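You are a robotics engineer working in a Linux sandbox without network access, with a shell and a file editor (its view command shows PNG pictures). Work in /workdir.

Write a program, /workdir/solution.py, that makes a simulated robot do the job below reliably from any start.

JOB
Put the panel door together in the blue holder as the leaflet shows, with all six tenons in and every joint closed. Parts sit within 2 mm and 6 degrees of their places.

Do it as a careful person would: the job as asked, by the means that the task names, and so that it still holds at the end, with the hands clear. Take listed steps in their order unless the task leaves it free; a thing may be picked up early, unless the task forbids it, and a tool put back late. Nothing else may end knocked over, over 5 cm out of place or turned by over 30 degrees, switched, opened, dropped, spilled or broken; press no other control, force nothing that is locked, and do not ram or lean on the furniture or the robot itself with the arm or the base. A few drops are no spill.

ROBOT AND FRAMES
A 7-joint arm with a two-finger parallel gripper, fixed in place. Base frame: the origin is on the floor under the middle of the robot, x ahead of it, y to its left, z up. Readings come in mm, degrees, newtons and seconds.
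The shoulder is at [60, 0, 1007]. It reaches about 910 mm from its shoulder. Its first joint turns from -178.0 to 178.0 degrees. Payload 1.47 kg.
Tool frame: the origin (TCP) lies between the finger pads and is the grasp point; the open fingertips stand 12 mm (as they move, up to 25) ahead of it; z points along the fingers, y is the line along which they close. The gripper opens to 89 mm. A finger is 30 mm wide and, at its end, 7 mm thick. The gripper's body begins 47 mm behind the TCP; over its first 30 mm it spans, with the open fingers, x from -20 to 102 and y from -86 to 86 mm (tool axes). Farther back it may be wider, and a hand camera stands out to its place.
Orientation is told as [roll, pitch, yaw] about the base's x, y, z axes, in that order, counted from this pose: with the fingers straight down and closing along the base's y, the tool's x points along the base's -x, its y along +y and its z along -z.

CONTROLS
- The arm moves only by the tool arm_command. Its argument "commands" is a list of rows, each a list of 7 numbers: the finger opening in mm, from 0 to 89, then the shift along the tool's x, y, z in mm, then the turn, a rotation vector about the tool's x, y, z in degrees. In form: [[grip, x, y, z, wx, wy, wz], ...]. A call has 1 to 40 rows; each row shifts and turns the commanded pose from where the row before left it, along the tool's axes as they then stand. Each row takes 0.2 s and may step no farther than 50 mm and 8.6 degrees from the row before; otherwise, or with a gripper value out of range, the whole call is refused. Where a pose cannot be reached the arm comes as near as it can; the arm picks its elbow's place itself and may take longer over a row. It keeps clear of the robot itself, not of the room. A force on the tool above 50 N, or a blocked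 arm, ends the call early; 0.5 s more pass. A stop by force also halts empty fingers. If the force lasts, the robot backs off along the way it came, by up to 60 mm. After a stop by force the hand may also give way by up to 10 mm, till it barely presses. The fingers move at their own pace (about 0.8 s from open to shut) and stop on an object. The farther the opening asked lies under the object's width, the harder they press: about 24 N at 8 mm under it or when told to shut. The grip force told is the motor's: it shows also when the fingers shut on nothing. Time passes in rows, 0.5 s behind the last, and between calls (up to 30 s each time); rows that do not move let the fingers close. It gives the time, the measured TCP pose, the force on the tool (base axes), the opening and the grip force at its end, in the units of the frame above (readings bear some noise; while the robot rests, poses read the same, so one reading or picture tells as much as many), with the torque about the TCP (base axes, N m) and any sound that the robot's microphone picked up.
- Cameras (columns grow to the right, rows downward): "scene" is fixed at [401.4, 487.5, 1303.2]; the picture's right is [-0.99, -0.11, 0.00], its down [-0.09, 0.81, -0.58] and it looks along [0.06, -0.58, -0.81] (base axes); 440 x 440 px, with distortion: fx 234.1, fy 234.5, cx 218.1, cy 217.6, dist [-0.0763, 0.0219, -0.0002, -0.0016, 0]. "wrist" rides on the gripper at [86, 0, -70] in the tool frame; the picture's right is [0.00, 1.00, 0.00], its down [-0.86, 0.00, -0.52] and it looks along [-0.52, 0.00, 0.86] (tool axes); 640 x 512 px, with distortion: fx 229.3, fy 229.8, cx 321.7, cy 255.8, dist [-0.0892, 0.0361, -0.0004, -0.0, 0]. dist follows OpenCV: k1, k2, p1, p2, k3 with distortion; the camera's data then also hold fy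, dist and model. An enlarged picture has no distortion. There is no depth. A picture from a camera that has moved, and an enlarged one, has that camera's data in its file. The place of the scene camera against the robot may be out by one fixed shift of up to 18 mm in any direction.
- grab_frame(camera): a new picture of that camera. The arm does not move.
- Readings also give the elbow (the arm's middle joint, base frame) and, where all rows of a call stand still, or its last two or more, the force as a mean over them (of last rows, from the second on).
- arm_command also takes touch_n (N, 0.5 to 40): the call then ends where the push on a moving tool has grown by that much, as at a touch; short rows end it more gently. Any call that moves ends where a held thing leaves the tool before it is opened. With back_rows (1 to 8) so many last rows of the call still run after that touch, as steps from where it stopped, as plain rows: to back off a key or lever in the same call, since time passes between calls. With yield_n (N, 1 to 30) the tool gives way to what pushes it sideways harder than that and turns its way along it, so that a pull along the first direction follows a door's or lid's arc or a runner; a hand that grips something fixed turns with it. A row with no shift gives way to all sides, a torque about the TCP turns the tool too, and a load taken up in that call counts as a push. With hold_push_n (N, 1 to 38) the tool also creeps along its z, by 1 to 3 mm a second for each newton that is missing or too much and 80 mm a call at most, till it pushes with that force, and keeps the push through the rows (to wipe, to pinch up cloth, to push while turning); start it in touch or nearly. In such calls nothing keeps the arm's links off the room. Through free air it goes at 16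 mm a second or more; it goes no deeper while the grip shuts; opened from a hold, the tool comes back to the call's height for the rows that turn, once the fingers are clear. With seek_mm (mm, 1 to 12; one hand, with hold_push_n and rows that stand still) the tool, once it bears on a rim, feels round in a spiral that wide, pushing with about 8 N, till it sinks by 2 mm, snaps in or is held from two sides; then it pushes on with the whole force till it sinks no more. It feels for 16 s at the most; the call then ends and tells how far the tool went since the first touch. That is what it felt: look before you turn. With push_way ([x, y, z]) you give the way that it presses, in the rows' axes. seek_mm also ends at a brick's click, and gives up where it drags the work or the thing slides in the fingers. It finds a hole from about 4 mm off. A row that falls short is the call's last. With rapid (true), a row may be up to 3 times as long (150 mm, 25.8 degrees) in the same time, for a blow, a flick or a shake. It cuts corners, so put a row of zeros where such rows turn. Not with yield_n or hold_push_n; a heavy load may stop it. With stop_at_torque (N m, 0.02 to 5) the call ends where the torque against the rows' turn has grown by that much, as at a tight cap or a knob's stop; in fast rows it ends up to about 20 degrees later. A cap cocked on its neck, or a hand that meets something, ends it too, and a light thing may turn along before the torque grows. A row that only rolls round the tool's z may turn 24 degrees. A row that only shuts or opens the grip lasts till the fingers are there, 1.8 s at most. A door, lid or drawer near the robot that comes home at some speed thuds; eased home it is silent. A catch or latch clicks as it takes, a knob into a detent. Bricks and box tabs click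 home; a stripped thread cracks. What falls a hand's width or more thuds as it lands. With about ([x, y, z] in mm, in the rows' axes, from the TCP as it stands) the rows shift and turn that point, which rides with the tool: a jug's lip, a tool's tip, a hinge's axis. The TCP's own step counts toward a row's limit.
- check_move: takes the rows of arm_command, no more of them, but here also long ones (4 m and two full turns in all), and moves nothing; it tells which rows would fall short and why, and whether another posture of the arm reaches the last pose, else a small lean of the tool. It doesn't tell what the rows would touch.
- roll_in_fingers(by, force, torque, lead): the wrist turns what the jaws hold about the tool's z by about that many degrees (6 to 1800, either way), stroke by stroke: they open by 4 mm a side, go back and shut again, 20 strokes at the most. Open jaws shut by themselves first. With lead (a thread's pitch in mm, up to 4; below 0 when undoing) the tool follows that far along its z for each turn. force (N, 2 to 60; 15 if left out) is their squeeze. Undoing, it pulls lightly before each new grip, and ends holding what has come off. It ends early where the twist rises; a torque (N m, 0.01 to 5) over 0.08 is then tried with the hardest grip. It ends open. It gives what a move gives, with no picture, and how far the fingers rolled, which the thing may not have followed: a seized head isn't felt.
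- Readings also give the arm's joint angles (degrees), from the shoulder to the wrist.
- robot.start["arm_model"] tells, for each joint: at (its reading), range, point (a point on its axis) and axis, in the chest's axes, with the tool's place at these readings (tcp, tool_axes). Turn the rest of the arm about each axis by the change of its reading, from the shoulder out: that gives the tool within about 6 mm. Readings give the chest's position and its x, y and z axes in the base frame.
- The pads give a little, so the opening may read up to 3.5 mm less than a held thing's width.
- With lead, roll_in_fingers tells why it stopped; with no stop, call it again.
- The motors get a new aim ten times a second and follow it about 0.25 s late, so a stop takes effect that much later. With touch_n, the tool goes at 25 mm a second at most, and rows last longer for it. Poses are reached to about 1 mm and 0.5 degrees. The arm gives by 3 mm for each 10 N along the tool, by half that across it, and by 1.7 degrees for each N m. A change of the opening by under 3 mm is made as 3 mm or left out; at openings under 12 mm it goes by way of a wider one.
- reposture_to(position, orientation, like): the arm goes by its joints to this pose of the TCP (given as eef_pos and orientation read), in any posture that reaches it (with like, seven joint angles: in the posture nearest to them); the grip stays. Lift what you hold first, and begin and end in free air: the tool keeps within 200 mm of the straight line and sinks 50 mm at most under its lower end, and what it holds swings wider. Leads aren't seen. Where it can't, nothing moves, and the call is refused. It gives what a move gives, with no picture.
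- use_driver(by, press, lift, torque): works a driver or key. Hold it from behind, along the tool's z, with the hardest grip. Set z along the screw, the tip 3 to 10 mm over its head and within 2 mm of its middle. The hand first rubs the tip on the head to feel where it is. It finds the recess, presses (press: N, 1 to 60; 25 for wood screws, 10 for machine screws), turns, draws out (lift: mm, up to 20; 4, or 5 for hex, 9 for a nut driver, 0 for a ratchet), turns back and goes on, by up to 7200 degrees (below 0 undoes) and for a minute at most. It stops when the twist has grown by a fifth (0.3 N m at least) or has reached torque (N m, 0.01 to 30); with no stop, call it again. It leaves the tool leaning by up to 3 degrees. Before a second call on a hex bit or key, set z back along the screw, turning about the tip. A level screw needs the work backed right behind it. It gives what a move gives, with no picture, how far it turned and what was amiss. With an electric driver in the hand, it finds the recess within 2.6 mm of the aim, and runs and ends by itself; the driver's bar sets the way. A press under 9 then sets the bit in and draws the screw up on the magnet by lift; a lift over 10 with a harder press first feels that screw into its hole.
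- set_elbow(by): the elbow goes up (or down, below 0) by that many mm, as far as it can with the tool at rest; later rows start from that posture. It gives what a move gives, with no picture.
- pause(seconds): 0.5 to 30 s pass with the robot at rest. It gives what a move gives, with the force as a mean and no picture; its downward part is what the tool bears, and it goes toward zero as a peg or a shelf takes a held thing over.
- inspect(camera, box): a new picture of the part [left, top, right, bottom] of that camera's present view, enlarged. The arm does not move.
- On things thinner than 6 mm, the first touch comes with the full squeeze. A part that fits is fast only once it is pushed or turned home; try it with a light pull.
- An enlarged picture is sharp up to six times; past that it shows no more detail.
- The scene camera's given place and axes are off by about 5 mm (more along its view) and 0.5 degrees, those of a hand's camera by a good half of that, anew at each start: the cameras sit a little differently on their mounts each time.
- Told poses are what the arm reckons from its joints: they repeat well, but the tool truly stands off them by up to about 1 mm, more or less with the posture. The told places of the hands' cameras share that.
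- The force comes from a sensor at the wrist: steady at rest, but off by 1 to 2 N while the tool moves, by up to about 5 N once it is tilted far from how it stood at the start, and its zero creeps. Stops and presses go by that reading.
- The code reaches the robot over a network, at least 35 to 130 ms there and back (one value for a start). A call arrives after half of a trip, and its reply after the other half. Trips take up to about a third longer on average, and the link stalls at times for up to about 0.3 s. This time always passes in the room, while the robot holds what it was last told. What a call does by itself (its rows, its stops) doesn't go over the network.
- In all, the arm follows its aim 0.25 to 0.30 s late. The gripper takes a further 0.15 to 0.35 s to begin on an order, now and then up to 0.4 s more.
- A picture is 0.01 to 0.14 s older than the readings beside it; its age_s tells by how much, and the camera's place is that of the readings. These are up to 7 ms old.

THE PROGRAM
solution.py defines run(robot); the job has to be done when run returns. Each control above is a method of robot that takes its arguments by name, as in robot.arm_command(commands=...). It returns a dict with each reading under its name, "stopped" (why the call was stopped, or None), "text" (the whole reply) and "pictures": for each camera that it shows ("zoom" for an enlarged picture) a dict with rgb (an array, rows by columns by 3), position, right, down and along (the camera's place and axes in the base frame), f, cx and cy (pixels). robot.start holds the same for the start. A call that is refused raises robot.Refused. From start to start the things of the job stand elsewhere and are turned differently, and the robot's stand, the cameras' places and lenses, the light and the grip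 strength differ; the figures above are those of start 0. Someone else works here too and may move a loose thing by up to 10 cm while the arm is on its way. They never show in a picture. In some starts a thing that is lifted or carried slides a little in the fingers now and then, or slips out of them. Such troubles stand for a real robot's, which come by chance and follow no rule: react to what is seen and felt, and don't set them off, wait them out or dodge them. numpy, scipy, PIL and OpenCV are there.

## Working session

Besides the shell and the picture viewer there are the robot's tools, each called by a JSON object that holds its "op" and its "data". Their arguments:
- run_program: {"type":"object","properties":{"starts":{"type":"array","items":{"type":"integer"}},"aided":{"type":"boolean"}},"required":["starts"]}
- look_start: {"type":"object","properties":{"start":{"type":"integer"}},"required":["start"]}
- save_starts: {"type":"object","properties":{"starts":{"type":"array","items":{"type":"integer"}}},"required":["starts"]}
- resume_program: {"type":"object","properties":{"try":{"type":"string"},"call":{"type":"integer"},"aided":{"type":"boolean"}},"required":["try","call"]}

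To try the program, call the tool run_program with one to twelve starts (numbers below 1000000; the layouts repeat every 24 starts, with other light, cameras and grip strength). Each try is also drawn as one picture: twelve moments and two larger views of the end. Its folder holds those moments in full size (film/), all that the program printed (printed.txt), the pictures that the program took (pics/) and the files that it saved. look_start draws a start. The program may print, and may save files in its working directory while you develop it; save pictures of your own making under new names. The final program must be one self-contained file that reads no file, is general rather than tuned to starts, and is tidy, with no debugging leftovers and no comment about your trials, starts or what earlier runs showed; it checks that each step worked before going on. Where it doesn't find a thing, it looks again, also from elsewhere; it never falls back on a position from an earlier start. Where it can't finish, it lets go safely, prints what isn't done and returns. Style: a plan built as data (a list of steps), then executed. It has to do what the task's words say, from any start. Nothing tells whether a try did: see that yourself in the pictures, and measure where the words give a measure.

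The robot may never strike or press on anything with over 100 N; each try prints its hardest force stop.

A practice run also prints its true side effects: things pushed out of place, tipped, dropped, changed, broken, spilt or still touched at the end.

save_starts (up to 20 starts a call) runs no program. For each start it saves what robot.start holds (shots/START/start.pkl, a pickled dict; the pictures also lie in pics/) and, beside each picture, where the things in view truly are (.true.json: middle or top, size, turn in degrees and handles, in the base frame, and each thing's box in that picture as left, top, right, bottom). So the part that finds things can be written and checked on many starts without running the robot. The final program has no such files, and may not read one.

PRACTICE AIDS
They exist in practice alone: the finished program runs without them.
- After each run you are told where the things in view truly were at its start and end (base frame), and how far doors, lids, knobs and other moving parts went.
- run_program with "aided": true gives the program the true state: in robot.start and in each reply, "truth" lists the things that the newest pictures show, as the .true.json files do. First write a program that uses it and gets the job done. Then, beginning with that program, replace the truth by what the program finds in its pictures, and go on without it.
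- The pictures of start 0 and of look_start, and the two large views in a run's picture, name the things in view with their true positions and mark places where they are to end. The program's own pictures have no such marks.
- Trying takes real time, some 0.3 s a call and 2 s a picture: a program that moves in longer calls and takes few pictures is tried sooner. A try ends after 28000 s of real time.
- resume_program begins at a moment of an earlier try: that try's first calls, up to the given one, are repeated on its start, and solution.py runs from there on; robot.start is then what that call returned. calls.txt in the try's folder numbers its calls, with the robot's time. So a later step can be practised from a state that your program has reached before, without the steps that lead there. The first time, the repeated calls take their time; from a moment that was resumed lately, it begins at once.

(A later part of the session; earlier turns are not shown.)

```bash
cd /workdir; cat summ.txt; cat dev/off.py dev/v1.py dev/ov.py dev/lg.sh dev/ed.py
```

```text
=== start 0 [288.0, 414.5, 1020.5] [0.0, 0.0, -0.1] chest [-0.1, 0.1, 1007.0] scene [ 401.4  487.5 1303.2] 229.3 234.1
   panel [582, -220, 818] -90 2;   panel [682, -220, 818] -90 2;   stile [535, 80, 769] -90 180;   stile [605, 71, 769] 103 0;   end rail [746, 457, 811] -11 0;   end rail [783, 205, 811] -77 0;   middle rail [733, 318, 811] -34 0;
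    tenons [(520, 315, 767, -90), (520, 365, 767, -90), (520, 415, 767, -90), (575, 315, 767, -90), (575, 365, 767, -90), (575, 415, 767, -90)]
=== start 1 [388.6, 11.8, 1059.9] [-0.1, 0.1, -0.1] chest [0.0, -0.1, 1006.9] scene [ 232.9  636.9 1309.4] 229.3 198.7
   holder [705, 80, 763] -90 0;   panel [582, -220, 818] -90 2;   panel [682, -220, 818] -90 2;   parts board [645, 80, 755] -90 0;   stile [535, 80, 769] -90 180;   stile [610, 80, 769] -90 0;   end rail [644, 448, 811] -19 0;   end rail [870, 351, 793] -5 54;   middle rail [750, 438, 811] -78 0;
    tenons [(520, 315, 767, -90), (520, 365, 767, -90), (520, 415, 767, -90), (575, 315, 767, -90), (575, 365, 767, -90), (575, 415, 767, -90)]
=== start 2 [462.5, -25.5, 994.4] [0.0, 0.0, 0.0] chest [-0.0, -0.0, 1006.9] scene [ 227.7  634.5 1307.8] 229.3 186.5
   holder [555, -20, 763] -90 0;   leaflet [793, 71, 873] -90 0;   panel [432, -320, 818] -90 2;   panel [532, -320, 818] -90 2;   parts board [495, -20, 755] -90 0;   stile [385, -20, 769] -90 180;   stile [440, -65, 769] -90 0;   end rail [531, 336, 811] -112 0;   end rail [638, 6, 811] 88 0;   middle rail [645, 218, 811] 13 0;
    tenons [(370, 215, 767, -90), (370, 265, 767, -90), (370, 315, 767, -90), (425, 215, 767, -90), (425, 265, 767, -90), (425, 315, 767, -90)]
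=== start 3 [488.0, -217.0, 994.4] [0.0, 0.0, 0.0] chest [-0.1, 0.1, 1007.1] scene [  64.3  640.9 1307.4] 229.3 215.6
   ?? {'name': 'blue t-shirt', 'centre': [612.0, -532.0, 758.0], 'corners': [[818.0, -558.0, 761.0], [844.0, -507.0, 750.0], [443.0, -417.0, 748.0], [368.0, -592.0, 748.0]], 'top_z': 796.0, 'own_corners': [[462.0, -647.0, 742.0], [545.0, -521.0, 765.0], [495.0, -594.0, 746.0], [374.0, -567.0, 747.0]], 'lies_open': 0.25, 'neck': [476.0, -404.0, 742.0], 'box': [-40, 66, 207, 363]}
   holder [605, 30, 763] -90 0;   panel [482, -270, 818] -90 2;   panel [583, -270, 818] -90 2;   parts board [545, 30, 755] -90 0;   stile [435, 30, 769] -90 180;   stile [510, 30, 769] -90 0;   end rail [561, 450, 802] 127 0;   end rail [670, 417, 811] 75 0;   middle rail [724, 386, 802] -87 0;
    tenons [(420, 265, 767, -90), (420, 315, 767, -90), (420, 365, 767, -90), (475, 265, 767, -90), (475, 315, 767, -90), (475, 365, 767, -90)]
=== start 4 [266.4, 420.2, 1003.3] [0.2, 0.0, 0.1] chest [-0.0, -0.0, 1007.1] scene [ 399.9  489.8 1301.7] 229.3 219.2
   holder [555, 180, 763] -90 0;   panel [432, -120, 818] -90 2;   panel [532, -120, 818] -90 2;   parts board [495, 180, 755] -90 0;   stile [385, 180, 769] -90 180;   stile [467, 220, 769] -96 0;   end rail [338, 372, 811] 19 0;   end rail [530, 401, 811] 65 0;   middle rail [639, 432, 811] -15 0;
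    tenons [(370, 415, 767, -90), (370, 465, 767, -90), (370, 515, 767, -90), (425, 415, 767, -90), (425, 465, 767, -90), (425, 515, 767, -90)]
=== start 5 [408.0, 338.3, 1000.2] [0.0, 0.0, -0.1] chest [0.0, -0.0, 1007.2] scene [  61.   639.4 1305.6] 229.3 237.8
   holder [605, 80, 763] -90 0;   panel [482, -220, 818] -90 2;   panel [582, -220, 818] -90 2;   parts board [545, 80, 755] -90 0;   stile [435, 80, 769] -90 180;   stile [510, 80, 769] -90 0;   end rail [550, 325, 811] -175 0;   end rail [699, 316, 811] -175 0;   middle rail [797, 430, 750] 104 90;
    tenons [(420, 315, 767, -90), (420, 365, 767, -90), (420, 415, 767, -90), (475, 315, 767, -90), (475, 365, 767, -90), (475, 415, 767, -90)]
=== start 6 [369.8, 126.6, 1052.9] [-0.1, 0.0, -0.1] chest [0.1, 0.1, 1007.1] scene [  63.8 -639.4 1468.1] 229.3 211.2
   holder [655, 30, 763] -90 0;   panel [532, -270, 818] -90 2;   panel [632, -270, 818] -90 2;   parts board [595, 30, 755] -90 0;   stile [485, 30, 769] -90 180;   stile [560, 30, 769] -90 0;   end rail [482, 457, 802] -116 0;   end rail [832, 313, 750] 90 90;   middle rail [756, 380, 811] 98 0;
    tenons [(470, 265, 767, -90), (470, 315, 767, -90), (470, 365, 767, -90), (525, 265, 767, -90), (525, 315, 767, -90), (525, 365, 767, -90)]
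=== start 7 [369.5, 98.4, 1079.2] [0.0, 0.0, -0.1] chest [0.2, -0.0, 1007.1] scene [ 402.3 -485.9 1464.6] 229.3 238.4
   holder [655, 80, 763] -90 0;   panel [532, -220, 818] -90 2;   panel [632, -220, 818] -90 2;   parts board [595, 80, 755] -90 0;   stile [485, 80, 769] -90 180;   stile [560, 80, 769] -90 0;   end rail [425, 498, 802] 64 0;   end rail [850, 340, 750] 77 90;   middle rail [712, 298, 811] 10 0;
    tenons [(470, 315, 767, -90), (470, 365, 767, -90), (470, 415, 767, -90), (525, 315, 767, -90), (525, 365, 767, -90), (525, 415, 767, -90)]
=== start 8 [335.5, 139.0, 1020.9] [0.0, -0.2, -0.3] chest [-0.1, -0.0, 1006.9] scene [ 405.1  488.8 1303.1] 229.3 227.1
   panel [582, -220, 818] -90 2;   panel [682, -220, 818] -90 2;   parts board [645, 80, 755] -90 0;   stile [535, 80, 769] -90 180;   stile [610, 80, 769] -90 0;   end rail [738, 437, 811] 13 0;   end rail [787, 130, 811] -148 0;   middle rail [752, 318, 811] 58 0;
    tenons [(520, 315, 767, -90), (520, 365, 767, -90), (520, 415, 767, -90), (575, 315, 767, -90), (575, 365, 767, -90), (575, 415, 767, -90)]
=== start 9 [477.9, -29.8, 1090.2] [0.0, 0.0, -0.1] chest [-0.2, 0.0, 1007.1] scene [  62.6  491.3 1465.6] 229.3 246.4
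   holder [655, -20, 763] -90 0;   panel [532, -320, 818] -90 2;   panel [632, -320, 818] -90 2;   parts board [595, -20, 755] -90 0;   stile [485, -20, 769] -90 180;   stile [560, -20, 769] -90 0;   end rail [590, 201, 811] -123 0;   end rail [744, 333, 811] 78 0;   middle rail [687, 360, 811] 161 0;
    tenons [(470, 215, 767, -90), (470, 265, 767, -90), (470, 315, 767, -90), (525, 215, 767, -90), (525, 265, 767, -90), (525, 315, 767, -90)]
=== start 10 [502.2, -181.4, 986.7] [0.0, 0.0, -0.1] chest [0.1, 0.1, 1007.0] scene [  62.6  639.  1307.1] 229.3 212.6
   ?? {'name': 'blue t-shirt', 'centre': [562.0, -432.0, 758.0], 'corners': [[768.0, -459.0, 761.0], [793.0, -407.0, 750.0], [393.0, -317.0, 748.0], [318.0, -492.0, 748.0]], 'top_z': 796.0, 'own_corners': [[412.0, -547.0, 742.0], [495.0, -421.0, 765.0], [445.0, -494.0, 746.0], [324.0, -467.0, 747.0]], 'lies_open': 0.25, 'neck': [426.0, -305.0, 742.0], 'box': [-49, -41, 234, 343]}
   holder [555, 130, 763] -90 0;   panel [432, -170, 818] -90 2;   panel [532, -170, 818] -90 2;   parts board [495, 130, 755] -90 0;   stile [385, 130, 769] -90 180;   stile [460, 130, 769] -90 0;   end rail [468, 357, 811] 112 0;   end rail [630, 476, 811] 7 0;   middle rail [601, 368, 811] -136 0;
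    tenons [(370, 365, 767, -90), (370, 415, 767, -90), (370, 465, 767, -90), (425, 365, 767, -90), (425, 415, 767, -90), (425, 465, 767, -90)]
=== start 11 [470.3, 252.8, 1022.3] [0.0, 0.0, 0.0] chest [-0.0, -0.1, 1006.9] scene [  62.7  640.4 1306.2] 229.3 196.1
   holder [655, 130, 763] -90 0;   panel [532, -170, 818] -90 2;   panel [633, -170, 818] -90 2;   parts board [595, 130, 755] -90 0;   stile [485, 130, 769] -90 180;   stile [560, 130, 769] -90 0;   end rail [445, 317, 811] 116 0;   end rail [645, 354, 811] 53 0;   middle rail [646, 492, 811] -133 0;
    tenons [(470, 365, 767, -90), (470, 415, 767, -90), (470, 465, 767, -90), (525, 365, 767, -90), (525, 415, 767, -90), (525, 465, 767, -90)]
=== start 12 [387.5, 116.9, 1088.9] [0.0, 0.0, 0.0] chest [0.1, 0.1, 1006.9] scene [  65.2 -489.5 1309.8] 229.3 207.0
   holder [605, 30, 763] -90 0;   panel [482, -270, 818] -90 2;   panel [582, -270, 818] -90 2;   parts board [545, 30, 755] -90 0;   stile [435, 30, 769] -90 180;   stile [510, 30, 769] -90 0;   end rail [518, 383, 811] 99 0;   end rail [614, 410, 811] -164 0;   middle rail [635, 270, 811] -174 0;
    tenons [(420, 265, 767, -90), (420, 315, 767, -90), (420, 365, 767, -90), (475, 265, 767, -90), (475, 315, 767, -90), (475, 365, 767, -90)]
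=== start 13 [375.6, 112.2, 1051.7] [0.1, 0.0, -0.2] chest [0.0, -0.1, 1007.0] scene [  62.7  492.3 1305.2] 229.3 208.5
   holder [555, 130, 763] -90 0;   panel [432, -170, 818] -90 2;   panel [532, -170, 818] -90 2;   parts board [495, 130, 755] -90 0;   stile [385, 130, 769] -90 180;   stile [460, 130, 769] -90 0;   end rail [435, 557, 802] -142 0;   end rail [613, 356, 811] 27 0;   middle rail [545, 501, 811] 24 0;
    tenons [(370, 365, 767, -90), (370, 415, 767, -90), (370, 465, 767, -90), (425, 365, 767, -90), (425, 415, 767, -90), (425, 465, 767, -90)]
=== start 14 [396.2, 273.8, 1085.1] [0.1, -0.1, -0.1] chest [0.0, -0.0, 1006.9] scene [  62.7  639.1 1307.2] 229.3 226.9
   panel [532, -270, 818] -90 2;   panel [632, -270, 818] -90 2;   parts board [595, 30, 755] -90 0;   stile [485, 30, 769] -90 180;   stile [560, 30, 769] -90 0;   end rail [640, 266, 811] -176 0;   end rail [729, 119, 811] -145 0;   middle rail [648, 399, 811] 4 0;
    tenons [(470, 265, 767, -90), (470, 315, 767, -90), (470, 365, 767, -90), (525, 265, 767, -90), (525, 315, 767, -90), (525, 365, 767, -90)]
=== start 15 [440.6, 302.0, 1031.5] [0.0, 0.0, 0.0] chest [0.0, 0.1, 1006.8] scene [  64.1 -638.6 1309.1] 229.3 206.9
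   holder [555, -20, 763] -90 0;   panel [432, -320, 818] -90 2;   panel [533, -320, 818] -90 2;   parts board [495, -20, 755] -90 0;   stile [385, -20, 769] -90 180;   stile [460, -20, 769] -90 0;   end rail [455, 396, 802] 2 0;   end rail [684, 251, 802] 99 0;   middle rail [589, 213, 811] 148 0;
    tenons [(370, 215, 767, -90), (370, 265, 767, -90), (370, 315, 767, -90), (425, 215, 767, -90), (425, 265, 767, -90), (425, 315, 767, -90)]
=== start 16 [255.2, 414.9, 1031.1] [0.0, 0.0, -0.1] chest [0.1, -0.2, 1006.9] scene [ 395.1 -486.6 1464.6] 229.3 207.3
   panel [432, -170, 818] -90 2;   panel [532, -170, 818] -90 2;   stile [385, 130, 769] -90 180;   stile [460, 130, 769] -90 0;   end rail [331, 348, 811] -136 0;   end rail [686, 465, 802] 74 0;   middle rail [601, 495, 811] -77 0;
    tenons [(370, 365, 767, -90), (370, 415, 767, -90), (370, 465, 767, -90), (425, 365, 767, -90), (425, 415, 767, -90), (425, 465, 767, -90)]
=== start 17 [418.4, 25.3, 1025.4] [0.0, 0.0, -0.1] chest [-0.0, -0.1, 1006.9] scene [  61.1 -637.6 1467. ] 229.3 184.7
   holder [655, -20, 763] -90 0;   panel [532, -320, 818] -90 2;   panel [632, -320, 818] -90 2;   parts board [595, -20, 755] -90 0;   stile [485, -20, 769] -90 180;   stile [560, -20, 769] -90 0;   end rail [626, 204, 811] 0 0;   end rail [724, 402, 802] -22 0;   middle rail [735, 202, 811] -152 0;
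    tenons [(470, 215, 767, -90), (470, 265, 767, -90), (470, 315, 767, -90), (525, 215, 767, -90), (525, 265, 767, -90), (525, 315, 767, -90)]
=== start 18 [353.1, 152.8, 1031.3] [-0.1, 0.0, 0.0] chest [-0.2, -0.0, 1007.1] scene [  62.  -639.4 1306.3] 229.3 202.7
   holder [655, -20, 763] -90 0;   panel [532, -320, 818] -90 2;   panel [632, -320, 818] -90 2;   parts board [595, -20, 755] -90 0;   stile [485, -20, 769] -90 180;   stile [560, -20, 769] -90 0;   end rail [733, 70, 811] -56 0;   end rail [846, 339, 760] -169 90;   middle rail [751, 214, 811] -178 0;
    tenons [(470, 215, 767, -90), (470, 265, 767, -90), (470, 315, 767, -90), (525, 215, 767, -90), (525, 265, 767, -90), (525, 315, 767, -90)]
=== start 19 [395.1, 184.7, 1023.2] [0.0, 0.0, 0.0] chest [-0.1, -0.1, 1007.0] scene [  54.1 -636.4 1464.5] 229.3 180.6
   holder [605, 80, 763] -90 0;   panel [482, -220, 818] -90 2;   panel [582, -220, 818] -90 2;   parts board [545, 80, 755] -90 0;   stile [435, 80, 769] -90 180;   stile [510, 80, 769] -90 0;   end rail [652, 435, 811] 107 0;   end rail [682, 223, 811] -42 0;   middle rail [736, 441, 802] 107 0;
    tenons [(420, 315, 767, -90), (420, 365, 767, -90), (420, 415, 767, -90), (475, 315, 767, -90), (475, 365, 767, -90), (475, 415, 767, -90)]
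=== start 20 [449.4, 288.3, 1037.5] [0.0, 0.0, 0.0] chest [0.0, 0.2, 1007.1] scene [  62.4  637.  1308.8] 229.3 210.6
   holder [605, 30, 763] -90 0;   panel [482, -270, 818] -90 2;   panel [583, -270, 818] -90 2;   parts board [545, 30, 755] -90 0;   stile [435, 30, 769] -90 180;   stile [519, -24, 769] 98 0;   end rail [561, 262, 811] 16 0;   end rail [631, 266, 811] 116 0;   middle rail [793, 413, 760] -179 90;
    tenons [(420, 265, 767, -90), (420, 315, 767, -90), (420, 365, 767, -90), (475, 265, 767, -90), (475, 315, 767, -90), (475, 365, 767, -90)]
=== start 21 [459.3, -58.5, 995.7] [0.0, 0.0, 0.0] chest [0.1, 0.1, 1006.9] scene [  59.8  635.8 1307.9] 229.3 214.1
   holder [555, 130, 763] -90 0;   panel [432, -170, 818] -90 2;   panel [532, -170, 818] -90 2;   parts board [495, 130, 755] -90 0;   stile [385, 130, 769] -90 180;   stile [436, 102, 769] 88 0;   end rail [473, 365, 811] 141 0;   end rail [634, 344, 811] -11 0;   middle rail [620, 480, 811] -21 0;
    tenons [(370, 365, 767, -90), (370, 415, 767, -90), (370, 465, 767, -90), (425, 365, 767, -90), (425, 415, 767, -90), (425, 465, 767, -90)]
=== start 22 [232.7, 451.5, 1063.8] [0.0, 0.0, -0.1] chest [-0.1, 0.2, 1006.8] scene [ 404.7 -485.7 1465.4] 229.3 214.6
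   panel [432, -220, 818] -90 2;   panel [532, -220, 818] -90 2;   stile [385, 80, 769] -90 180;   stile [460, 80, 769] -90 0;   end rail [474, 445, 811] 37 0;   end rail [637, 321, 811] 116 0;   middle rail [644, 259, 811] -121 0;
    tenons [(370, 315, 767, -90), (370, 365, 767, -90), (370, 415, 767, -90), (425, 315, 767, -90), (425, 365, 767, -90), (425, 415, 767, -90)]
=== start 23 [250.6, 259.9, 1062.4] [0.0, 0.0, 0.0] chest [0.0, -0.1, 1007.0] scene [ 229.6  491.5 1303.5] 229.3 233.0
   panel [482, -120, 818] -90 2;   panel [582, -120, 818] -90 2;   parts board [545, 180, 755] -90 0;   stile [435, 180, 769] -90 180;   stile [510, 180, 769] -90 0;   end rail [585, 535, 811] 43 0;   end rail [695, 235, 811] 69 0;   middle rail [667, 549, 811] -90 0;
    tenons [(420, 415, 767, -90), (420, 465, 767, -90), (420, 515, 767, -90), (475, 415, 767, -90), (475, 465, 767, -90), (475, 515, 767, -90)]
"""offline helpers"""
import pickle,sys,time,glob,os
for f in sorted(glob.glob('/workdir/dev/p[0-9]_*.py')):
    exec(compile(open(f).read(),f,'exec'))
np.set_printoptions(precision=2,suppress=True,linewidth=170)
class Cam:
    def __init__(s): s.mount=np.eye(4)
def load(s,cam=None):
    o=pickle.load(open(f'/workdir/runs/010_start{s}/survey.pkl','rb')); cam=cam or Cam()
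    tr={(t['name'],tuple(t['centre'])):t for x in o for t in (x[3] or [])}
    return [View(x[0],x[1],88.8,cam) for x in o],cam,list(tr.values())
def draw(view,items,scale=1,gamma=0.7,screens=Boxes()):
    im=(255*(view.rgb[:,:,::-1]/255.)**gamma).astype(np.uint8)
    im=cv2.resize(im,None,fx=scale,fy=scale,interpolation=cv2.INTER_CUBIC)
    for shape,pose in items:
        _,px,_,_=edge_points(shape,pose,view,screens,600)
        for u in (px+0.5)*scale-0.5: cv2.circle(im,tuple(np.rint(u*16).astype(int).tolist()),12,(0,255,0),-1,cv2.LINE_AA,4)
    return im
def rectify(view,pose,x0,x1,y0,y1,res):
    xs=np.arange(x0,x1,1/res); ys=np.arange(y1,y0,-1/res)
    P=np.stack([*np.meshgrid(xs,ys),np.zeros((len(ys),len(xs)))],-1)
    im=sample(view.rgb,view.project(carry(pose,P)))
    return (255*(im[:,:,::-1]/255.)**0.7).astype(np.uint8)
def ruler(im,x0,y1,res,step=10):
    im=im.copy(); h,w=im.shape[:2]
    for x in np.arange(np.ceil(x0/step)*step,x0+w/res,step):
        u=int(round((x-x0)*res)); cv2.line(im,(u,0),(u,h),(0,0,255) if x%(5*step) else (0,255,255),1) if x%(5*step)==0 else cv2.line(im,(u,0),(u,8),(0,0,255),1)
        if x%(5*step)==0: cv2.putText(im,'%d'%x,(u+2,20),0,0.45,(0,255,255))
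    for y in np.arange(np.floor(y1/step)*step,y1-h/res,-step):
        v=int(round((y1-y)*res)); cv2.line(im,(0,v),(w if y%(5*step)==0 else 8,v),(0,255,255),1)
        if y%(5*step)==0: cv2.putText(im,'%d'%y,(10,v-2),0,0.45,(0,255,255))
    return im
def edge_offsets(shape,cases,reach=4,minlen=0,thresh=0.0):
    """cases: (pose, views, screens). Prints per-edge least-squares offsets in the shape's frame."""
    acc={}
    for pose,views,screens in cases:
        for v in views:
            loc,px,n,own=edge_points(shape,pose,v,screens,1500)
            if len(loc)<4: continue
            J=np.stack([((v.project(carry(pose,loc+0.01*a))-px)*n).sum(1)/0.01 for a in np.eye(3)],1)
            pl,cl=edge_candidates(v,px,n,reach,1)
            for j,p,c,o in zip(J,pl[:,0],cl[:,0],own):
                if c>0.3: acc.setdefault(o,[]).append((*j,p))
    for o in sorted(acc):
        A=np.array(acc[o]); w=np.ones(len(A))
        if len(A)<12 or np.linalg.norm(shape.edges[o,1]-shape.edges[o,0])<minlen: continue
        for it in range(8):
            x=np.linalg.solve((A[:,:3].T*w)@A[:,:3]+1.0*np.eye(3),(A[:,:3].T*w)@A[:,3]); r=A[:,3]-A[:,:3]@x; w=1/(1+(r/0.6)**2)
        if np.abs(x).max()>=thresh: print(shape.edges[o,0],shape.edges[o,1],'off',x,'n',len(A),'mad %.2f'%np.median(np.abs(r)))
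def merged(*shapes):
    m=Shape('m',np.concatenate([s.edges for s in shapes]),[(0,1,0,1,0,1)]); m.solid=sum((s.solid for s in shapes[1:]),shapes[0].solid); return m
import json
def run_fits(run):
    F=pickle.load(open(f'/workdir/runs/{run}/fits.pkl','rb'))
    for f in F: f['run']=run
    return F
@cache
def pic_files(run):
    calls=[0]+[int(l.split()[0]) for l in open(f'/workdir/runs/{run}/calls.txt') if 'inspect' in l or 'grab_frame' in l]
    fs=sorted((f for f in glob.glob(f'/workdir/runs/{run}/pics/*.png') if 'scene' not in f),key=lambda f:int(os.path.basename(f).split('_')[0]))
    assert len(fs)==len(calls),(len(fs),len(calls))
    return dict(zip(calls,fs))
def run_view(run,meta,tool,opening,cam):
    pic=dict(meta); pic['rgb']=cv2.imread(pic_files(run)[meta.get('call',0)])[:,:,::-1].copy()
    return View(pic,tool,opening,cam)
def unpack_fit(f):
    cam=Cam(); cam.mount=f['mount']; cam.board_tint=f['tint']
    views=[run_view(f['run'],*v,cam) for v in f['views']]
    shape=Shape(f['name'],f['edges'],Boxes(*f['solid']))
    return shape,views,Boxes(*f['screens'])
def tile(ims,cols):
    h=max(i.shape[0] for i in ims); w=max(i.shape[1] for i in ims)
    ims=[np.pad(i,((0,h-i.shape[0]),(0,w-i.shape[1]),(0,0))) for i in ims]
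    while len(ims)%cols: ims.append(ims[0]*0)
    return np.vstack([np.hstack(ims[i:i+cols]) for i in range(0,len(ims),cols)])
def show_fits(F,calls,out,cols=2,scale=1,which=-1):
    ims=[]
    for c in calls:
        f=[f for f in F if f['n']==c][0]; shape,views,screens=unpack_fit(f)
        im=draw(views[which],[(shape,f['result'])],scale,screens=screens); cv2.putText(im,'%d %s'%(c,f['who']),(5,15),0,0.5,(0,255,255)); ims.append(im)
    cv2.imwrite(out,tile(ims,cols))
from off import *
ims=[]
for a in sys.argv[1:]:
    run,c,*rest=a.split(':'); run=run if 'start' in run else '%s_start%s'%tuple(run.split('/')); which=int(rest[0]) if rest else -1
    F=[f for f in run_fits(run) if f['n']==int(c)]; f=F[int(rest[1]) if len(rest)>1 else 0]; shape,views,screens=unpack_fit(f)
    im=draw(views[which],[(shape,f['result'])],1,screens=screens); cv2.putText(im,'%s %s %.2f'%(a,f['who'],f['support']),(5,15),0,0.5,(0,255,255)); ims.append(im)
cv2.imwrite('/tmp/a.png',tile(ims,2 if len(ims)<5 else 3))
import sys,re,glob
for d in sys.argv[1:]:
    out=[]; last=None
    for l in open(f'/workdir/runs/{d}/log.txt'):
        n=l[:3]
        if ' FIT ' in l or ' PARK ' in l:
            nm=re.search(r'(FIT|PARK) (\w+)',l); out.append(' %s%s'%('P' if nm[1]=='PARK' else '',nm[2][:3]))
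        elif 'lower:' in l: out.append('.' if float(l.split('above ')[1].split()[0])<2 else 'x')
        elif 'SETBACK' in l:
            t=l.split('SETBACK ')[1].strip().replace('the ','')[:22]
            out.append('!' if t==last else f'<{n} {t}>'); last=t
        elif 'SOUND' in l: out.append(f'<{n} thud>')
        elif 'END' in l: out.append(' '+l.split('END')[1].strip())
        elif 'Traceback' in l: out.append(' CRASH')
    print(d.split('start')[1]+':',''.join(out))
#!/bin/bash
# lg.sh run from to [grep -v pattern]
awk -v a=$2 -v b=$3 '$1+0>=a && $1+0<=b' /workdir/runs/$1/log.txt | grep -v -E "${4:-zzzz}" | sed -E 's/ +/ /g; s/\[ /[/g; s/stopped in row/row/' | cut -c1-${W:-170}
def sub(fn,*pairs):
    s=open(fn).read()
    for a,b in pairs:
        assert s.count(a)==1,(fn,a,s.count(a))
        s=s.replace(a,b)
    open(fn,'w').write(s)
def between(fn,a,b):
    s=open(fn).read(); i=s.index(a); return s[i:s.index(b,i) if b else None]
def swap(fn,a,b,new): sub(fn,(between(fn,a,b),new))
```

```bash
cd /workdir/dev; cat v4.py v2.py; python ov.py $(cd ../runs; ls -d 014_*) | cut -c1-330; python v4.py 2>&1 | tail -40 | cut -c1-220
```

```text
from off import *
import re
for d in sys.argv[1:]:
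    F=run_fits(d); L=open(f'/workdir/runs/{d}/log.txt').read().split('\n')
    pads=[f for f in F if f['name']=='open fingers']; ys=[]; sl=[]
    for i,l in enumerate(L):
        if 'picked' in l:
            nx=[x for x in L[i+1:i+6] if 'measure_grip' in x]; tr=[x for x in L[i+1:i+6] if 'TRUTH' in x]
            if not nx or not tr: continue
            f=[f for f in F if f['n']==int(nx[0][:3])][0]; a=f['axes']
            ys.append(difference(a,f['result']@inverse(f['pose'])@a)[1])
            c=np.array(re.search(r'\[(.*?)\]',tr[0])[1].split(),float); e=c-f['pose'][:3,3]
            if np.abs(e).max()>2.2: sl.append('%s %s%s'%(nx[0][:3],f['name'][:3],e.round(0).astype(int)))
    print(d[9:],'pads %.2f %.2f'%(pads[0]['support'],pads[1]['support']),'mount',difference(np.eye(4),F[-1]['mount']),'y %.2f+-%.2f'%(np.median(ys),np.std(ys)),' '.join(sl))
from off import *
F=run_fits(sys.argv[1]); who=sys.argv[2].split(',')
for f in F:
    if f['who'] not in who: continue
    shape,views,screens=unpack_fit(f); t=time.time()
    r=fit_edges(shape,f['pose'],views,f['spread'],screens,f['axes']); a=f['pose'] if f['axes'] is None else f['axes']
    d0=difference(a,f['result']@inverse(f['pose'])@a); d=difference(a,r.pose@inverse(f['pose'])@a)
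    print(f['n'],f['who'],f['name'],'yaw %.0f'%yaw_of(views[-1].tool),d,'%.2f'%r.support,'%.1fs'%(time.time()-t), ('WAS %s %.2f'%(d0,f['support'])) if np.abs(d-d0).max()>0.25 else '')
0:  sti. ten. ten. ten. endxxxxxxxxxx<174 end rail does not go i> Pend. mid. end. end. pan. pan. ten<307 place for next part is> ten. ten. ten. sti! sti! sti! sti! sti! real 1368 cpu 175
1:  stix. tenxx. ten. ten. mid. end.<164 no end rail can be tak>!!!!!! real 780 cpu 146
13:  stixxx. ten. ten. ten. mid. end. end. pan.<204 panel did not stay in > end<230 place for next part is><231 arm was stopped on its> endx.<266 no middle rail is in s>! ten<292 place for next part is> ten! real 1078 cpu 171
18:  sti. ten. ten. ten. end. mid. end. pan. pan. ten. ten. ten. sti<272 place for next part is> sti! sti. real 1081 cpu 113
2:  stix. ten. ten<080 tenon is not where it > ten. tenxxxxxxxxxx<172 tenon does not go in> ten<188 place for next part is> ten! ten! ten! ten! real 897 cpu 177
20:  stixxx. tenx. ten. ten. mid. end. end. pan. pan. ten. ten. ten. stixxxxxxxxxx<374 stile does not go in><388 no stile can be taken >!!!!! real 1368 cpu 167
21:  stixxxxxxxxx. ten. ten. ten. mid. end. end. pan. pan<240 panel is not where it ><252 no panel is in sight>!!!!! real 1102 cpu 183
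3:  stix. ten. ten. ten. mid<131 arm was stopped on its> mid. end. end. pan. pan. ten. ten. ten. sti<313 place for next part is> stixxxxxxxxxx<394 stile does not go in><396 thud> sti<412 place for next part is> sti! sti. real 1478 cpu 170
5:  sti. ten. ten. ten. Pmidx end. end. mid<169 middle rail is not whe> mid. pan. pan. ten. ten. ten. sti<320 thud><320 arm was stopped on its><332 no stile can be taken >!!!! real 1251 cpu 178
6:  stixxx. ten. tenx. ten. mid. Pendx end. end. pan. pan. ten. tenxx. ten<297 tenon is not where it ><309 no tenon is in sight>!!!!! real 1298 cpu 191
7:  sti. ten. ten. ten. mid. Pendx end. end. pan. pan. ten. ten<261 tenon is not where it > ten!<292 no tenon is in sight>!!!! real 1332 cpu 217
8:  stix. ten. tenxxxxxx. ten. end. mid. end. pan. pan. ten. ten<268 tenon is not where it > ten.<298 no tenon is in sight>!!!!! real 1245 cpu 191
```

```bash
cd /workdir/dev; python v4.py 014_start{0,1,2,3,5,6,7,8,13,18,20,21} 2>&1 | cut -c1-220; grep -h " FIT " ../runs/014_start{5,6,0}/log.txt | sed -E 's/ +/ /g; s/\[ /[/g' | cut -c1-150; cat ../shots/0/pics/*wrist*.true.json 2>/dev/null | head -c 700
```

```text
0 pads 1.00 1.00 mount [-5.27  1.99  7.5  -0.05 -0.11  0.11] y -0.10+-0.39 239 end[  2   1 -32]
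1 pads 1.00 1.00 mount [-4.33 -0.36 -0.41 -0.23  0.28 -0.15] y 0.03+-0.38 
2 pads 0.98 0.98 mount [ 2.55 -1.38 -7.59 -0.29 -0.04  0.39] y 0.27+-0.41 
3 pads 0.99 0.99 mount [-6.1  -1.97  3.04 -0.05 -0.07 -0.09] y -0.07+-0.26 342 sti[ 0 13  0]
5 pads 0.96 0.97 mount [-4.82  1.75  4.91  0.24  0.12 -0.24] y -0.08+-0.33 121 mid[ 0 -3 -1] 138 end[ 0  1 -4] 156 end[-1  0 -6] 198 mid[-1  3  1]
6 pads 1.00 1.00 mount [-1.2  -1.39 -3.67  0.16  0.29  0.23] y 0.58+-0.51 045 sti[ 1  3 -1] 098 ten[ 1 -1 -3] 173 end[ 1  2 -5] 192 end[ 0  1 -5] 277 ten[ 1  2 -3]
7 pads 0.98 0.99 mount [-3.1  -1.72  3.22  0.07  0.18 -0.47] y -0.04+-0.16 
8 pads 1.00 1.00 mount [ 1.13  1.22 -0.76  0.09 -0.18 -0.  ] y -0.61+-0.26 237 pan[-1  3  0]
13 pads 0.91 0.91 mount [-0.19 -0.29 -1.66 -0.06 -0.16  0.12] y -0.16+-0.33 256 end[ -1   2 -15]
18 pads 0.98 0.98 mount [ 0.79 -0.56  1.38  0.01  0.07 -0.01] y 0.11+-0.28 
20 pads 0.97 0.97 mount [-3.43  2.17  0.32  0.1   0.07  0.08] y 0.86+-0.23 168 end[ 0  2 -1] 314 sti[0 8 1]
21 pads 1.00 1.00 mount [-4.11  0.98 -2.49 -0.46 -0.03 -0.  ] y 0.19+-0.23 205 end[0 2 0]
028 67 FIT stile@[509.3 80.2 769.1] yaw90 tilt0.0 -> [0. 0. 20.] w20 lean 0/0 cost 0.3 [0. 0. 10.]
053 103 FIT tenon@[419.1 415. 767. ] yaw-90 tilt0.0 -> [150. 0. 39.5] w8 lean 0/0 cost 0.8 [0. 0. 13.]
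072 150 FIT tenon@[419.2 365. 767. ] yaw-90 tilt0.0 -> [0. 0. 39.5] w8 lean 0/0 cost 0.8 [0. 0. 13.]
092 188 FIT tenon@[474.1 415.1 767. ] yaw-90 tilt0.0 -> [-150. 0. 39.5] w8 lean 0/0 cost 0.8 [0. 0. 13.]
125 243 FIT end rail@[698.1 315.4 811.8] yaw-175 tilt0.0 -> [-150. 0. 102.5] w20 lean 15/15 cost 0.5 [1.94 0. 50.28]
143 273 FIT end rail@[549.5 324.2 812. ] yaw-175 tilt0.0 -> [150. 0. 102.5] w20 lean 0/0 cost 0.3 [0. 0. 50.]
162 308 FIT middle rail@[503.9 -1.2 812.4] yaw1 tilt180.0 -> [0. 0. 102.5] w20 lean 0/0 cost 0.2 [0. 0. -50.]
185 358 FIT middle rail@[503. -5.4 810. ] yaw0 tilt0.0 -> [0. 0. 102.5] w20 lean 0/0 cost 0.2 [0. 0. 50.]
203 388 FIT panel@[481.9 -220. 818. ] yaw-90 tilt2.7 -> [75. 0. 101.5] w6 lean 3/0 cost 0.3 [0. 0. 59.]
226 434 FIT panel@[582.1 -219.6 818. ] yaw-90 tilt2.3 -> [-75. 0. 101.5] w6 lean 2/0 cost 0.3 [0. 0. 59.]
250 481 FIT tenon@[474.2 365.1 767. ] yaw-90 tilt0.0 -> [0. 0. 164.5] w8 lean 0/0 cost 2.1 [0. 0. 15.]
268 512 FIT tenon@[419.3 315. 767. ] yaw-90 tilt0.0 -> [150. 0. 164.5] w8 lean 0/0 cost 2.1 [0. 0. 15.]
286 553 FIT tenon@[474.3 315.1 767. ] yaw-90 tilt0.0 -> [-150. 0. 164.5] w8 lean 0/0 cost 0.9 [0. 0. 13.]
304 584 FIT stile@[434.7 80.3 768.8] yaw90 tilt180.0 -> [0. 0. 185.] w20 lean 0/0 cost 0.9 [0. 0. -10.]
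028 69 FIT stile@[560. 30.3 769. ] yaw90 tilt0.0 -> [0. 0. 20.] w20 lean 0/0 cost 0.3 [0. 0. 10.]
067 120 FIT tenon@[524.9 365.1 767.1] yaw-90 tilt0.0 -> [0. 0. 39.5] w8 lean 0/0 cost 0.9 [0. 0. 15.]
085 155 FIT tenon@[470. 315.1 767.1] yaw-90 tilt0.0 -> [150. 0. 39.5] w8 lean 0/0 cost 0.9 [0. 0. 15.]
108 202 FIT tenon@[525. 315.1 767.1] yaw-90 tilt0.0 -> [-150. 0. 39.5] w8 lean 0/0 cost 0.8 [0. 0. 15.]
126 233 FIT middle rail@[755.7 379. 813.3] yaw-82 tilt0.0 -> [0. 0. 102.5] w40 lean 30/30 cost 2.2 [0. -1.18 27.71]
160 296 FIT end rail@[554.8 -8.6 813.9] yaw-0 tilt180.0 -> [150. 0. 102.5] w20 lean 0/0 cost 0.3 [0. 0. -50.]
179 330 FIT end rail@[481.9 456. 802.3] yaw-116 tilt0.0 -> [-150. 0. 102.5] w20 lean 0/0 cost 0.2 [0. 0. 50.]
198 359 FIT panel@[532.2 -269.6 818.1] yaw-90 tilt2.9 -> [75. 0. 101.5] w6 lean 3/0 cost 0.3 [0. 0. 59.]
222 403 FIT panel@[632.4 -269.2 818.1] yaw-90 tilt2.5 -> [-75. 0. 101.5] w6 lean 2/0 cost 0.3 [0. 0. 59.]
244 452 FIT tenon@[469.9 365.1 767.1] yaw-90 tilt0.0 -> [0. 0. 164.5] w8 lean 0/0 cost 2.1 [0. 0. 15.]
264 486 FIT tenon@[470.1 265.1 767.1] yaw-90 tilt0.0 -> [-150. 0. 164.5] w8 lean 0/0 cost 1.1 [0. 0. 13.]
290 525 FIT tenon@[525.1 265.1 767.1] yaw-90 tilt0.0 -> [150. 0. 164.5] w8 lean 0/0 cost 1.0 [0. 0. 13.]
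028 68 FIT stile@[604.1 71.1 769.3] yaw-77 tilt0.0 -> [0. 0. 20.] w20 lean 0/0 cost 0.3 [0. 0. 10.]
053 116 FIT tenon@[519. 414.9 766.9] yaw-90 tilt0.0 -> [-150. 0. 39.5] w8 lean 0/0 cost 0.8 [0. 0. 13.]
071 147 FIT tenon@[574. 415. 766.9] yaw-90 tilt0.0 -> [0. 0. 39.5] w8 lean 0/0 cost 0.8 [0. 0. 13.]
091 180 FIT tenon@[519. 364.9 766.9] yaw-90 tilt0.0 -> [150. 0. 39.5] w8 lean 0/0 cost 0.7 [0. 0. 13.]
109 219 FIT end rail@[745.3 455.9 811.9] yaw-11 tilt180.0 -> [-150. 0. 102.5] w40 lean 45/45 cost 4.9 [0. 2.59 -52.05]
207 361 FIT middle rail@[731.8 317. 812. ] yaw146 tilt180.0 -> [0. 0. 102.5] w40 lean 15/15 cost 1.2 [0. -0.11 -43.02]
226 392 FIT end rail@[781.8 204.2 811.6] yaw-77 tilt0.0 -> [-150. 0. 102.5] w40 lean 15/15 cost 1.2 [0. -0.11 43.02]
244 417 FIT end rail@[604.4 -1.5 812.5] yaw0 tilt0.0 -> [150. 0. 102.5] w20 lean 0/0 cost 0.3 [0. 0. 50.]
262 448 FIT panel@[581.6 -219.9 818. ] yaw-90 tilt2.6 -> [75. 0. 101.5] w6 lean 45/45 cost 3.2 [21.2 0. 57.69]
284 495 FIT panel@[681.8 -220.1 818. ] yaw-90 tilt2.2 -> [-75. 0. 101.5] w6 lean 30/30 cost 1.5 [-4.4 0. 56.64]
305 539 FIT tenon@[574. 365. 766.9] yaw-90 tilt0.0 -> [0. 0. 164.5] w8 lean 0/0 cost 2.0 [0. 0. 15.]
319 564 FIT tenon@[574. 365. 766.9] yaw-90 tilt0.0 -> [0. 0. 164.5] w8 lean 0/0 cost 2.0 [0. 0. 15.]
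338 610 FIT tenon@[519.1 314.9 766.9] yaw-90 tilt0.0 -> [-150. 0. 164.5] w8 lean 15/15 cost 2.0 [1.04 0. 13.32]
356 640 FIT tenon@[574.1 315. 766.9] yaw-90 tilt0.0 -> [150. 0. 164.5] w8 lean 0/0 cost 1.3 [0. 0. 13.]
374 681 FIT stile@[534.4 80.2 768.4] yaw90 tilt180.0 -> [0. 0. 185.] w20 lean 0/0 cost 0.7 [0. 0. -10.]
390 708 FIT stile@[534.4 80.2 768.4] yaw90 tilt180.0 -> [0. 0. 185.] w20 lean 0/0 cost 0.7 [0. 0. -10.]
406 745 FIT stile@[534.4 80.2 768.4] yaw90 tilt180.0 -> [0. 0. 185.] w20 lean 0/0 cost 0.7 [0. 0. -10.]
422 781 FIT stile@[534.4 80.2 768.4] yaw90 tilt180.0 -> [0. 0. 185.] w20 lean 0/0 cost 0.7 [0. 0. -10.]
438 818 FIT stile@[534.4 80.2 768.4] yaw90 tilt180.0 -> [0. 0. 185.] w20 lean 0/0 cost 0.7 [0. 0. -10.]
{"time_s": 0.0, "things": [{"name": "door stile", "centre": [605.0, 71.0, 769.0], "size": [340.0, 20.0, 40.0], "yaw": 103.0, "tilt": 0, "foot_top_z": [749.0, 789.0], "box": [87, 320, 239, 362]}, {"name": "door stile", "centre": [535.0, 80.0, 769.0], "size": [340.0, 20.0, 40.0], "yaw": -90.0, "tilt": 180, "foot_top_z": [749.0, 789.0], "box": [58, 304, 241, 328]}, {"name": "end rail", "centre": [783.0, 205.0, 811.0], "size": [40.0, 20.0, 125.0], "yaw": -77.0, "tilt": 0, "foot_top_z": [749.0, 874.0], "box": [215, 374, 251, 434]}, {"name": "middle rail", "centre": [733.0, 318.0, 811.0], "size": [40.0, 20.0, 125.0], "yaw": -34.0, "tilt": 0, "foot_top_z": [749.0, 874.0], "box": [265, 362, 291, 427
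```

```bash
cd /workdir/dev; for r in 5 6; do echo == $r; grep -E "measure_grip|examine|picked|lower:|TRUTH" ../runs/014_start$r/log.txt | sed -E 's/ +/ /g; s/\[ /[/g; s/ q \[.*//; s/\[[0-9, ]*\] \[/[/' | awk -v r=$r '(r==5 && $1>=112 && $1<=200) || (r==6 && (($1>=36 && $1<=62) || ($1>=92 && $1<=106) || ($1>=270 && $1<=288)))' | cut -c1-135; done
```

```text
== 5
115 225 fit examine middle rail [0.41 -0.51 -0.48 -0.1 0.39 0.24] sup 0.96 n 170
115 225 fit examine middle rail [-0.03 0.09 -0.13 0.03 -0.01 -0. ] sup 1.00 n 70
119 233 TRUTH middle rail [797. 430. 785.] {'yaw': 104.0, 'tilt': 90}
119 233 picked gap 40.0 F [-0.5 -0.2 -0.8]
120 238 TRUTH middle rail [504. -3. 824.] {'yaw': -180.0, 'tilt': 177}
121 238 fit measure_grip middle rail [-0.41 0.31 0.02 -0.41 0.9 0.47] sup 0.69 n 75
121 238 fit measure_grip middle rail [-1.66 -0.01 1.19 0.02 -2.52 -0.11] sup 0.99 n 76
122 241 TRUTH middle rail [505. -3. 812.] {'yaw': -180.0, 'tilt': 177}
122 241 lower: above 2.44 off [-0.38 -4.08] F [0.3 -1.1 0.5]
132 254 fit examine end rail [0.26 -0.04 0.52 0.04 0.04 -0.06] sup 0.91 n 351
132 254 fit examine end rail [-0. -0.06 0.03 0.01 -0.01 -0.02] sup 0.94 n 178
136 262 TRUTH end rail [700. 315. 847.] {'yaw': -175.0, 'tilt': 0}
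136 262 picked gap 20.0 F [0. 0.1 -0.8]
137 266 TRUTH end rail [605. 230. 890.] {'yaw': -90.0, 'tilt': 0}
138 266 fit measure_grip end rail [-0.16 -0.07 0.99 0.44 0.11 -0.08] sup 0.56 n 168
138 266 fit measure_grip end rail [-0.6 -0.38 3.85 0.13 -0.31 0.04] sup 0.80 n 170
139 267 TRUTH end rail [605. 230. 882.] {'yaw': -90.0, 'tilt': 0}
140 270 TRUTH end rail [606. 230. 861.] {'yaw': -90.0, 'tilt': 0}
140 270 lower: above -0.39 off [1.26 0.17] F [-2.2 -0.3 11. ]
150 287 fit examine end rail [0.03 -0.57 0.21 -0.01 0.94 0.2 ] sup 0.92 n 323
150 287 fit examine end rail [0.07 -0.08 0.01 -0.04 0. -0.07] sup 0.96 n 160
154 294 TRUTH end rail [550. 325. 847.] {'yaw': -175.0, 'tilt': 0}
154 294 picked gap 20.0 F [0.4 -0.2 -0.7]
155 300 TRUTH end rail [604. -69. 887.] {'yaw': 90.0, 'tilt': 1}
156 300 fit measure_grip end rail [-0.66 0.3 -0.09 0.02 0.31 0.2 ] sup 0.55 n 150
156 300 fit measure_grip end rail [-0.43 0.42 5.47 0.17 -0.77 0.04] sup 0.87 n 153
157 301 TRUTH end rail [605. -70. 882.] {'yaw': 90.0, 'tilt': 0}
159 305 TRUTH end rail [606. -70. 862.] {'yaw': 90.0, 'tilt': 1}
159 305 lower: above 0.53 off [0.97 0.34] F [0.5 0.1 0.5]
169 321 fit examine middle rail [-0.88 -2.24 0.67 0.13 -0.22 1.51] sup 0.55 n 424
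169 321 fit examine middle rail [0.09 0.05 0.13 -0.01 -0.03 0.04] sup 0.61 n 213
192 370 fit examine middle rail [-1.12 -0.09 1. -0. 0.08 0.23] sup 0.82 n 394
192 370 fit examine middle rail [-0.1 0.16 0.08 -0.05 -0.04 0.13] sup 0.95 n 198
195 375 TRUTH middle rail [505. -6. 811.] {'yaw': -179.0, 'tilt': 180}
196 377 TRUTH middle rail [505. -5. 847.] {'yaw': -179.0, 'tilt': 180}
196 377 picked gap 20.0 F [0. -0.2 -0.6]
197 381 TRUTH middle rail [605. 81. 894.] {'yaw': -90.0, 'tilt': 180}
198 381 fit measure_grip middle rail [0.75 -0.27 -0.61 -0.04 0.32 0.05] sup 0.77 n 220
198 381 fit measure_grip middle rail [1.61 -0.23 -1.06 -0.04 -0.13 -0.09] sup 0.78 n 217
199 382 TRUTH middle rail [605. 80. 882.] {'yaw': -90.0, 'tilt': 180}
200 385 TRUTH middle rail [606. 80. 862.] {'yaw': -89.0, 'tilt': 179}
200 385 lower: above -0.07 off [1.01 -0.05] F [-3.1 -1.1 10.5]
== 6
039 86 fit examine stile [-2.38 0.05 1.08 -0.2 -0.27 0.03] sup 0.97 n 789
039 86 fit examine stile [0.08 0.01 0.03 -0.02 0. 0.02] sup 0.95 n 260
043 94 TRUTH door stile [560. 30. 804.] {'yaw': -90.0, 'tilt': 0}
043 94 picked gap 20.0 F [-0.6 0. -1.4]
044 95 TRUTH door stile [656. 30. 810.] {'yaw': -90.0, 'tilt': 0}
045 95 fit measure_grip stile [0.2 0.77 -0.28 0.26 0.34 -0.08] sup 0.97 n 243
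045 95 fit measure_grip stile [0.39 0.79 -0.43 0.2 0.32 -0.09] sup 0.97 n 243
046 97 TRUTH door stile [655. 30. 799.] {'yaw': -90.0, 'tilt': 0}
050 102 TRUTH door stile [656. 29. 791.] {'yaw': -90.0, 'tilt': 4}
050 102 lower: above 11.94 off [0.53 -0.25] F [-0.2 -0.3 -0.1]
051 103 TRUTH door stile [655. 29. 805.] {'yaw': -90.0, 'tilt': 4}
052 103 fit measure_grip stile [0.05 0.25 -0.52 0.07 0.85 -0.25] sup 0.75 n 245
052 103 fit measure_grip stile [-0.46 0.26 -0.37 0.01 4.49 0.04] sup 0.97 n 246
055 107 lower: above 11.11 off [-0.07 -0.47] F [-0.1 -0.2 -0.9]
057 108 fit measure_grip stile [-0.55 -0.28 -0.49 -0.13 1.21 0.1 ] sup 0.73 n 244
057 108 fit measure_grip stile [-1.26 -0.49 -0.19 -0.27 4.18 -0. ] sup 0.98 n 245
060 112 TRUTH door stile [656. 28. 796.] {'yaw': -90.0, 'tilt': 1}
060 112 lower: above 17.14 off [0.45 -1.31] F [0.6 -0.8 0.2]
062 113 fit measure_grip stile [-0.06 0.11 -0.53 -0.03 1.36 0.01] sup 0.90 n 251
062 113 fit measure_grip stile [0.09 0.12 -0.64 -0.09 1.38 0.02] sup 0.95 n 251
092 175 fit examine tenon [1.81 0.37 1.77 0.03 0.89 -0.19] sup 0.82 n 330
092 175 fit examine tenon [-0.05 0.11 -0.03 -0.02 0.01 0.08] sup 0.90 n 163
096 182 TRUTH loose tenon [470. 315. 802.] {'yaw': -90.0, 'tilt': 1}
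096 182 picked gap 8.1 F [0.2 0.4 0.5]
097 189 TRUTH loose tenon [655. -120. 829.] {'yaw': 90.0, 'tilt': 0}
098 189 fit measure_grip tenon [-0.14 -0.17 0.44 0.7 -0.34 -0.3 ] sup 0.62 n 216
098 189 fit measure_grip tenon [-0.79 -0.16 1.29 0.68 -0.08 -0.37] sup 0.65 n 215
099 190 TRUTH loose tenon [655. -118. 818.] {'yaw': 90.0, 'tilt': 1}
101 194 TRUTH loose tenon [655. -119. 799.] {'yaw': 90.0, 'tilt': 2}
101 194 lower: above 2.11 off [0.37 -0.5 ] F [-0.5 -0.4 1.7]
102 195 TRUTH loose tenon [654. -119. 823.] {'yaw': 90.0, 'tilt': 1}
103 195 fit measure_grip tenon [-0. 0.28 0.33 -0.23 0.04 -0.13] sup 0.70 n 214
103 195 fit measure_grip tenon [-0.5 0.2 8.58 -0.23 2. -0.06] sup 0.61 n 215
105 199 lower: above 1.68 off [0.34 -0.61] F [0.4 -0.5 0.6]
271 496 fit examine tenon [2.05 0.3 1.31 -0.07 1.14 -0.19] sup 0.85 n 331
271 496 fit examine tenon [-0.13 -0.03 -0.03 -0.01 -0.12 -0.06] sup 0.89 n 164
275 504 TRUTH loose tenon [471. 264. 803.] {'yaw': -90.0, 'tilt': 1}
275 504 picked gap 8.1 F [0.4 -0.4 1.3]
276 507 TRUTH loose tenon [656. 180. 953.] {'yaw': -89.0, 'tilt': 1}
277 507 fit measure_grip tenon [0.54 0.67 0.72 0.09 -0.82 0.54] sup 0.68 n 186
277 507 fit measure_grip tenon [-0.23 0.9 8.9 0.54 3.02 -0.39] sup 0.64 n 188
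278 508 TRUTH loose tenon [655. 180. 943.] {'yaw': -89.0, 'tilt': 0}
279 511 TRUTH loose tenon [656. 179. 924.] {'yaw': -89.0, 'tilt': 1}
279 511 lower: above 2.72 off [1.45 0.18] F [-0.1 -0.8 1.6]
280 512 TRUTH loose tenon [655. 179. 948.] {'yaw': -89.0, 'tilt': 1}
281 512 fit measure_grip tenon [0.26 0.26 0.38 1.17 -0.43 0.01] sup 0.65 n 221
281 512 fit measure_grip tenon [1.72 0.25 -0.54 1.17 -2.52 -0.04] sup 0.69 n 204
283 516 lower: above 2.14 off [1.09 0.59] F [0.2 -0.1 2.2]
285 518 fit measure_grip tenon [-0.19 -0.39 0.11 0.01 0.28 -0.24] sup 0.51 n 232
285 518 fit measure_grip tenon [-2.4 -0.65 5.98 1.23 4.75 -0.82] sup 0.60 n 252
287 522 lower: above -2.96 off [0.69 -0.39] F [-0.1 -0.1 6.6]
```

```bash
cd /workdir/dev; python v1.py 014/6:98:-1:1 014/6:92:-1:0 014/7:45 014/18:217 2>&1 | tail -3; grep -E "measure_grip tenon" ../runs/014_start{7,18}/log.txt | awk '{print $1}' | uniq | tr '\n' ' '
```

```text
    F=[f for f in run_fits(run) if f['n']==int(c)]; f=F[int(rest[1]) if len(rest)>1 else 0]; shape,views,screens=unpack_fit(f)
                                                      ~^^^^^^^^^^^^^^^^^^^^^^^^^^^^^^^^^^^^
IndexError: list index out of range
../runs/014_start7/log.txt:071 ../runs/014_start7/log.txt:092 ../runs/014_start7/log.txt:110 ../runs/014_start7/log.txt:249 ../runs/014_start18/log.txt:067 ../runs/014_start18/log.txt:085 ../runs/014_start18/log.txt:103 ../runs/014_start18/log.txt:224 ../runs/014_start18/log.txt:242 ../runs/014_start18/log.txt:260 
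```

```bash
cd /workdir/dev; python v1.py 014/6:98:-1:1 014/6:92:-1:0 014/7:71 014/18:224 2>&1 | tail -3
```

```text
(no output)
```

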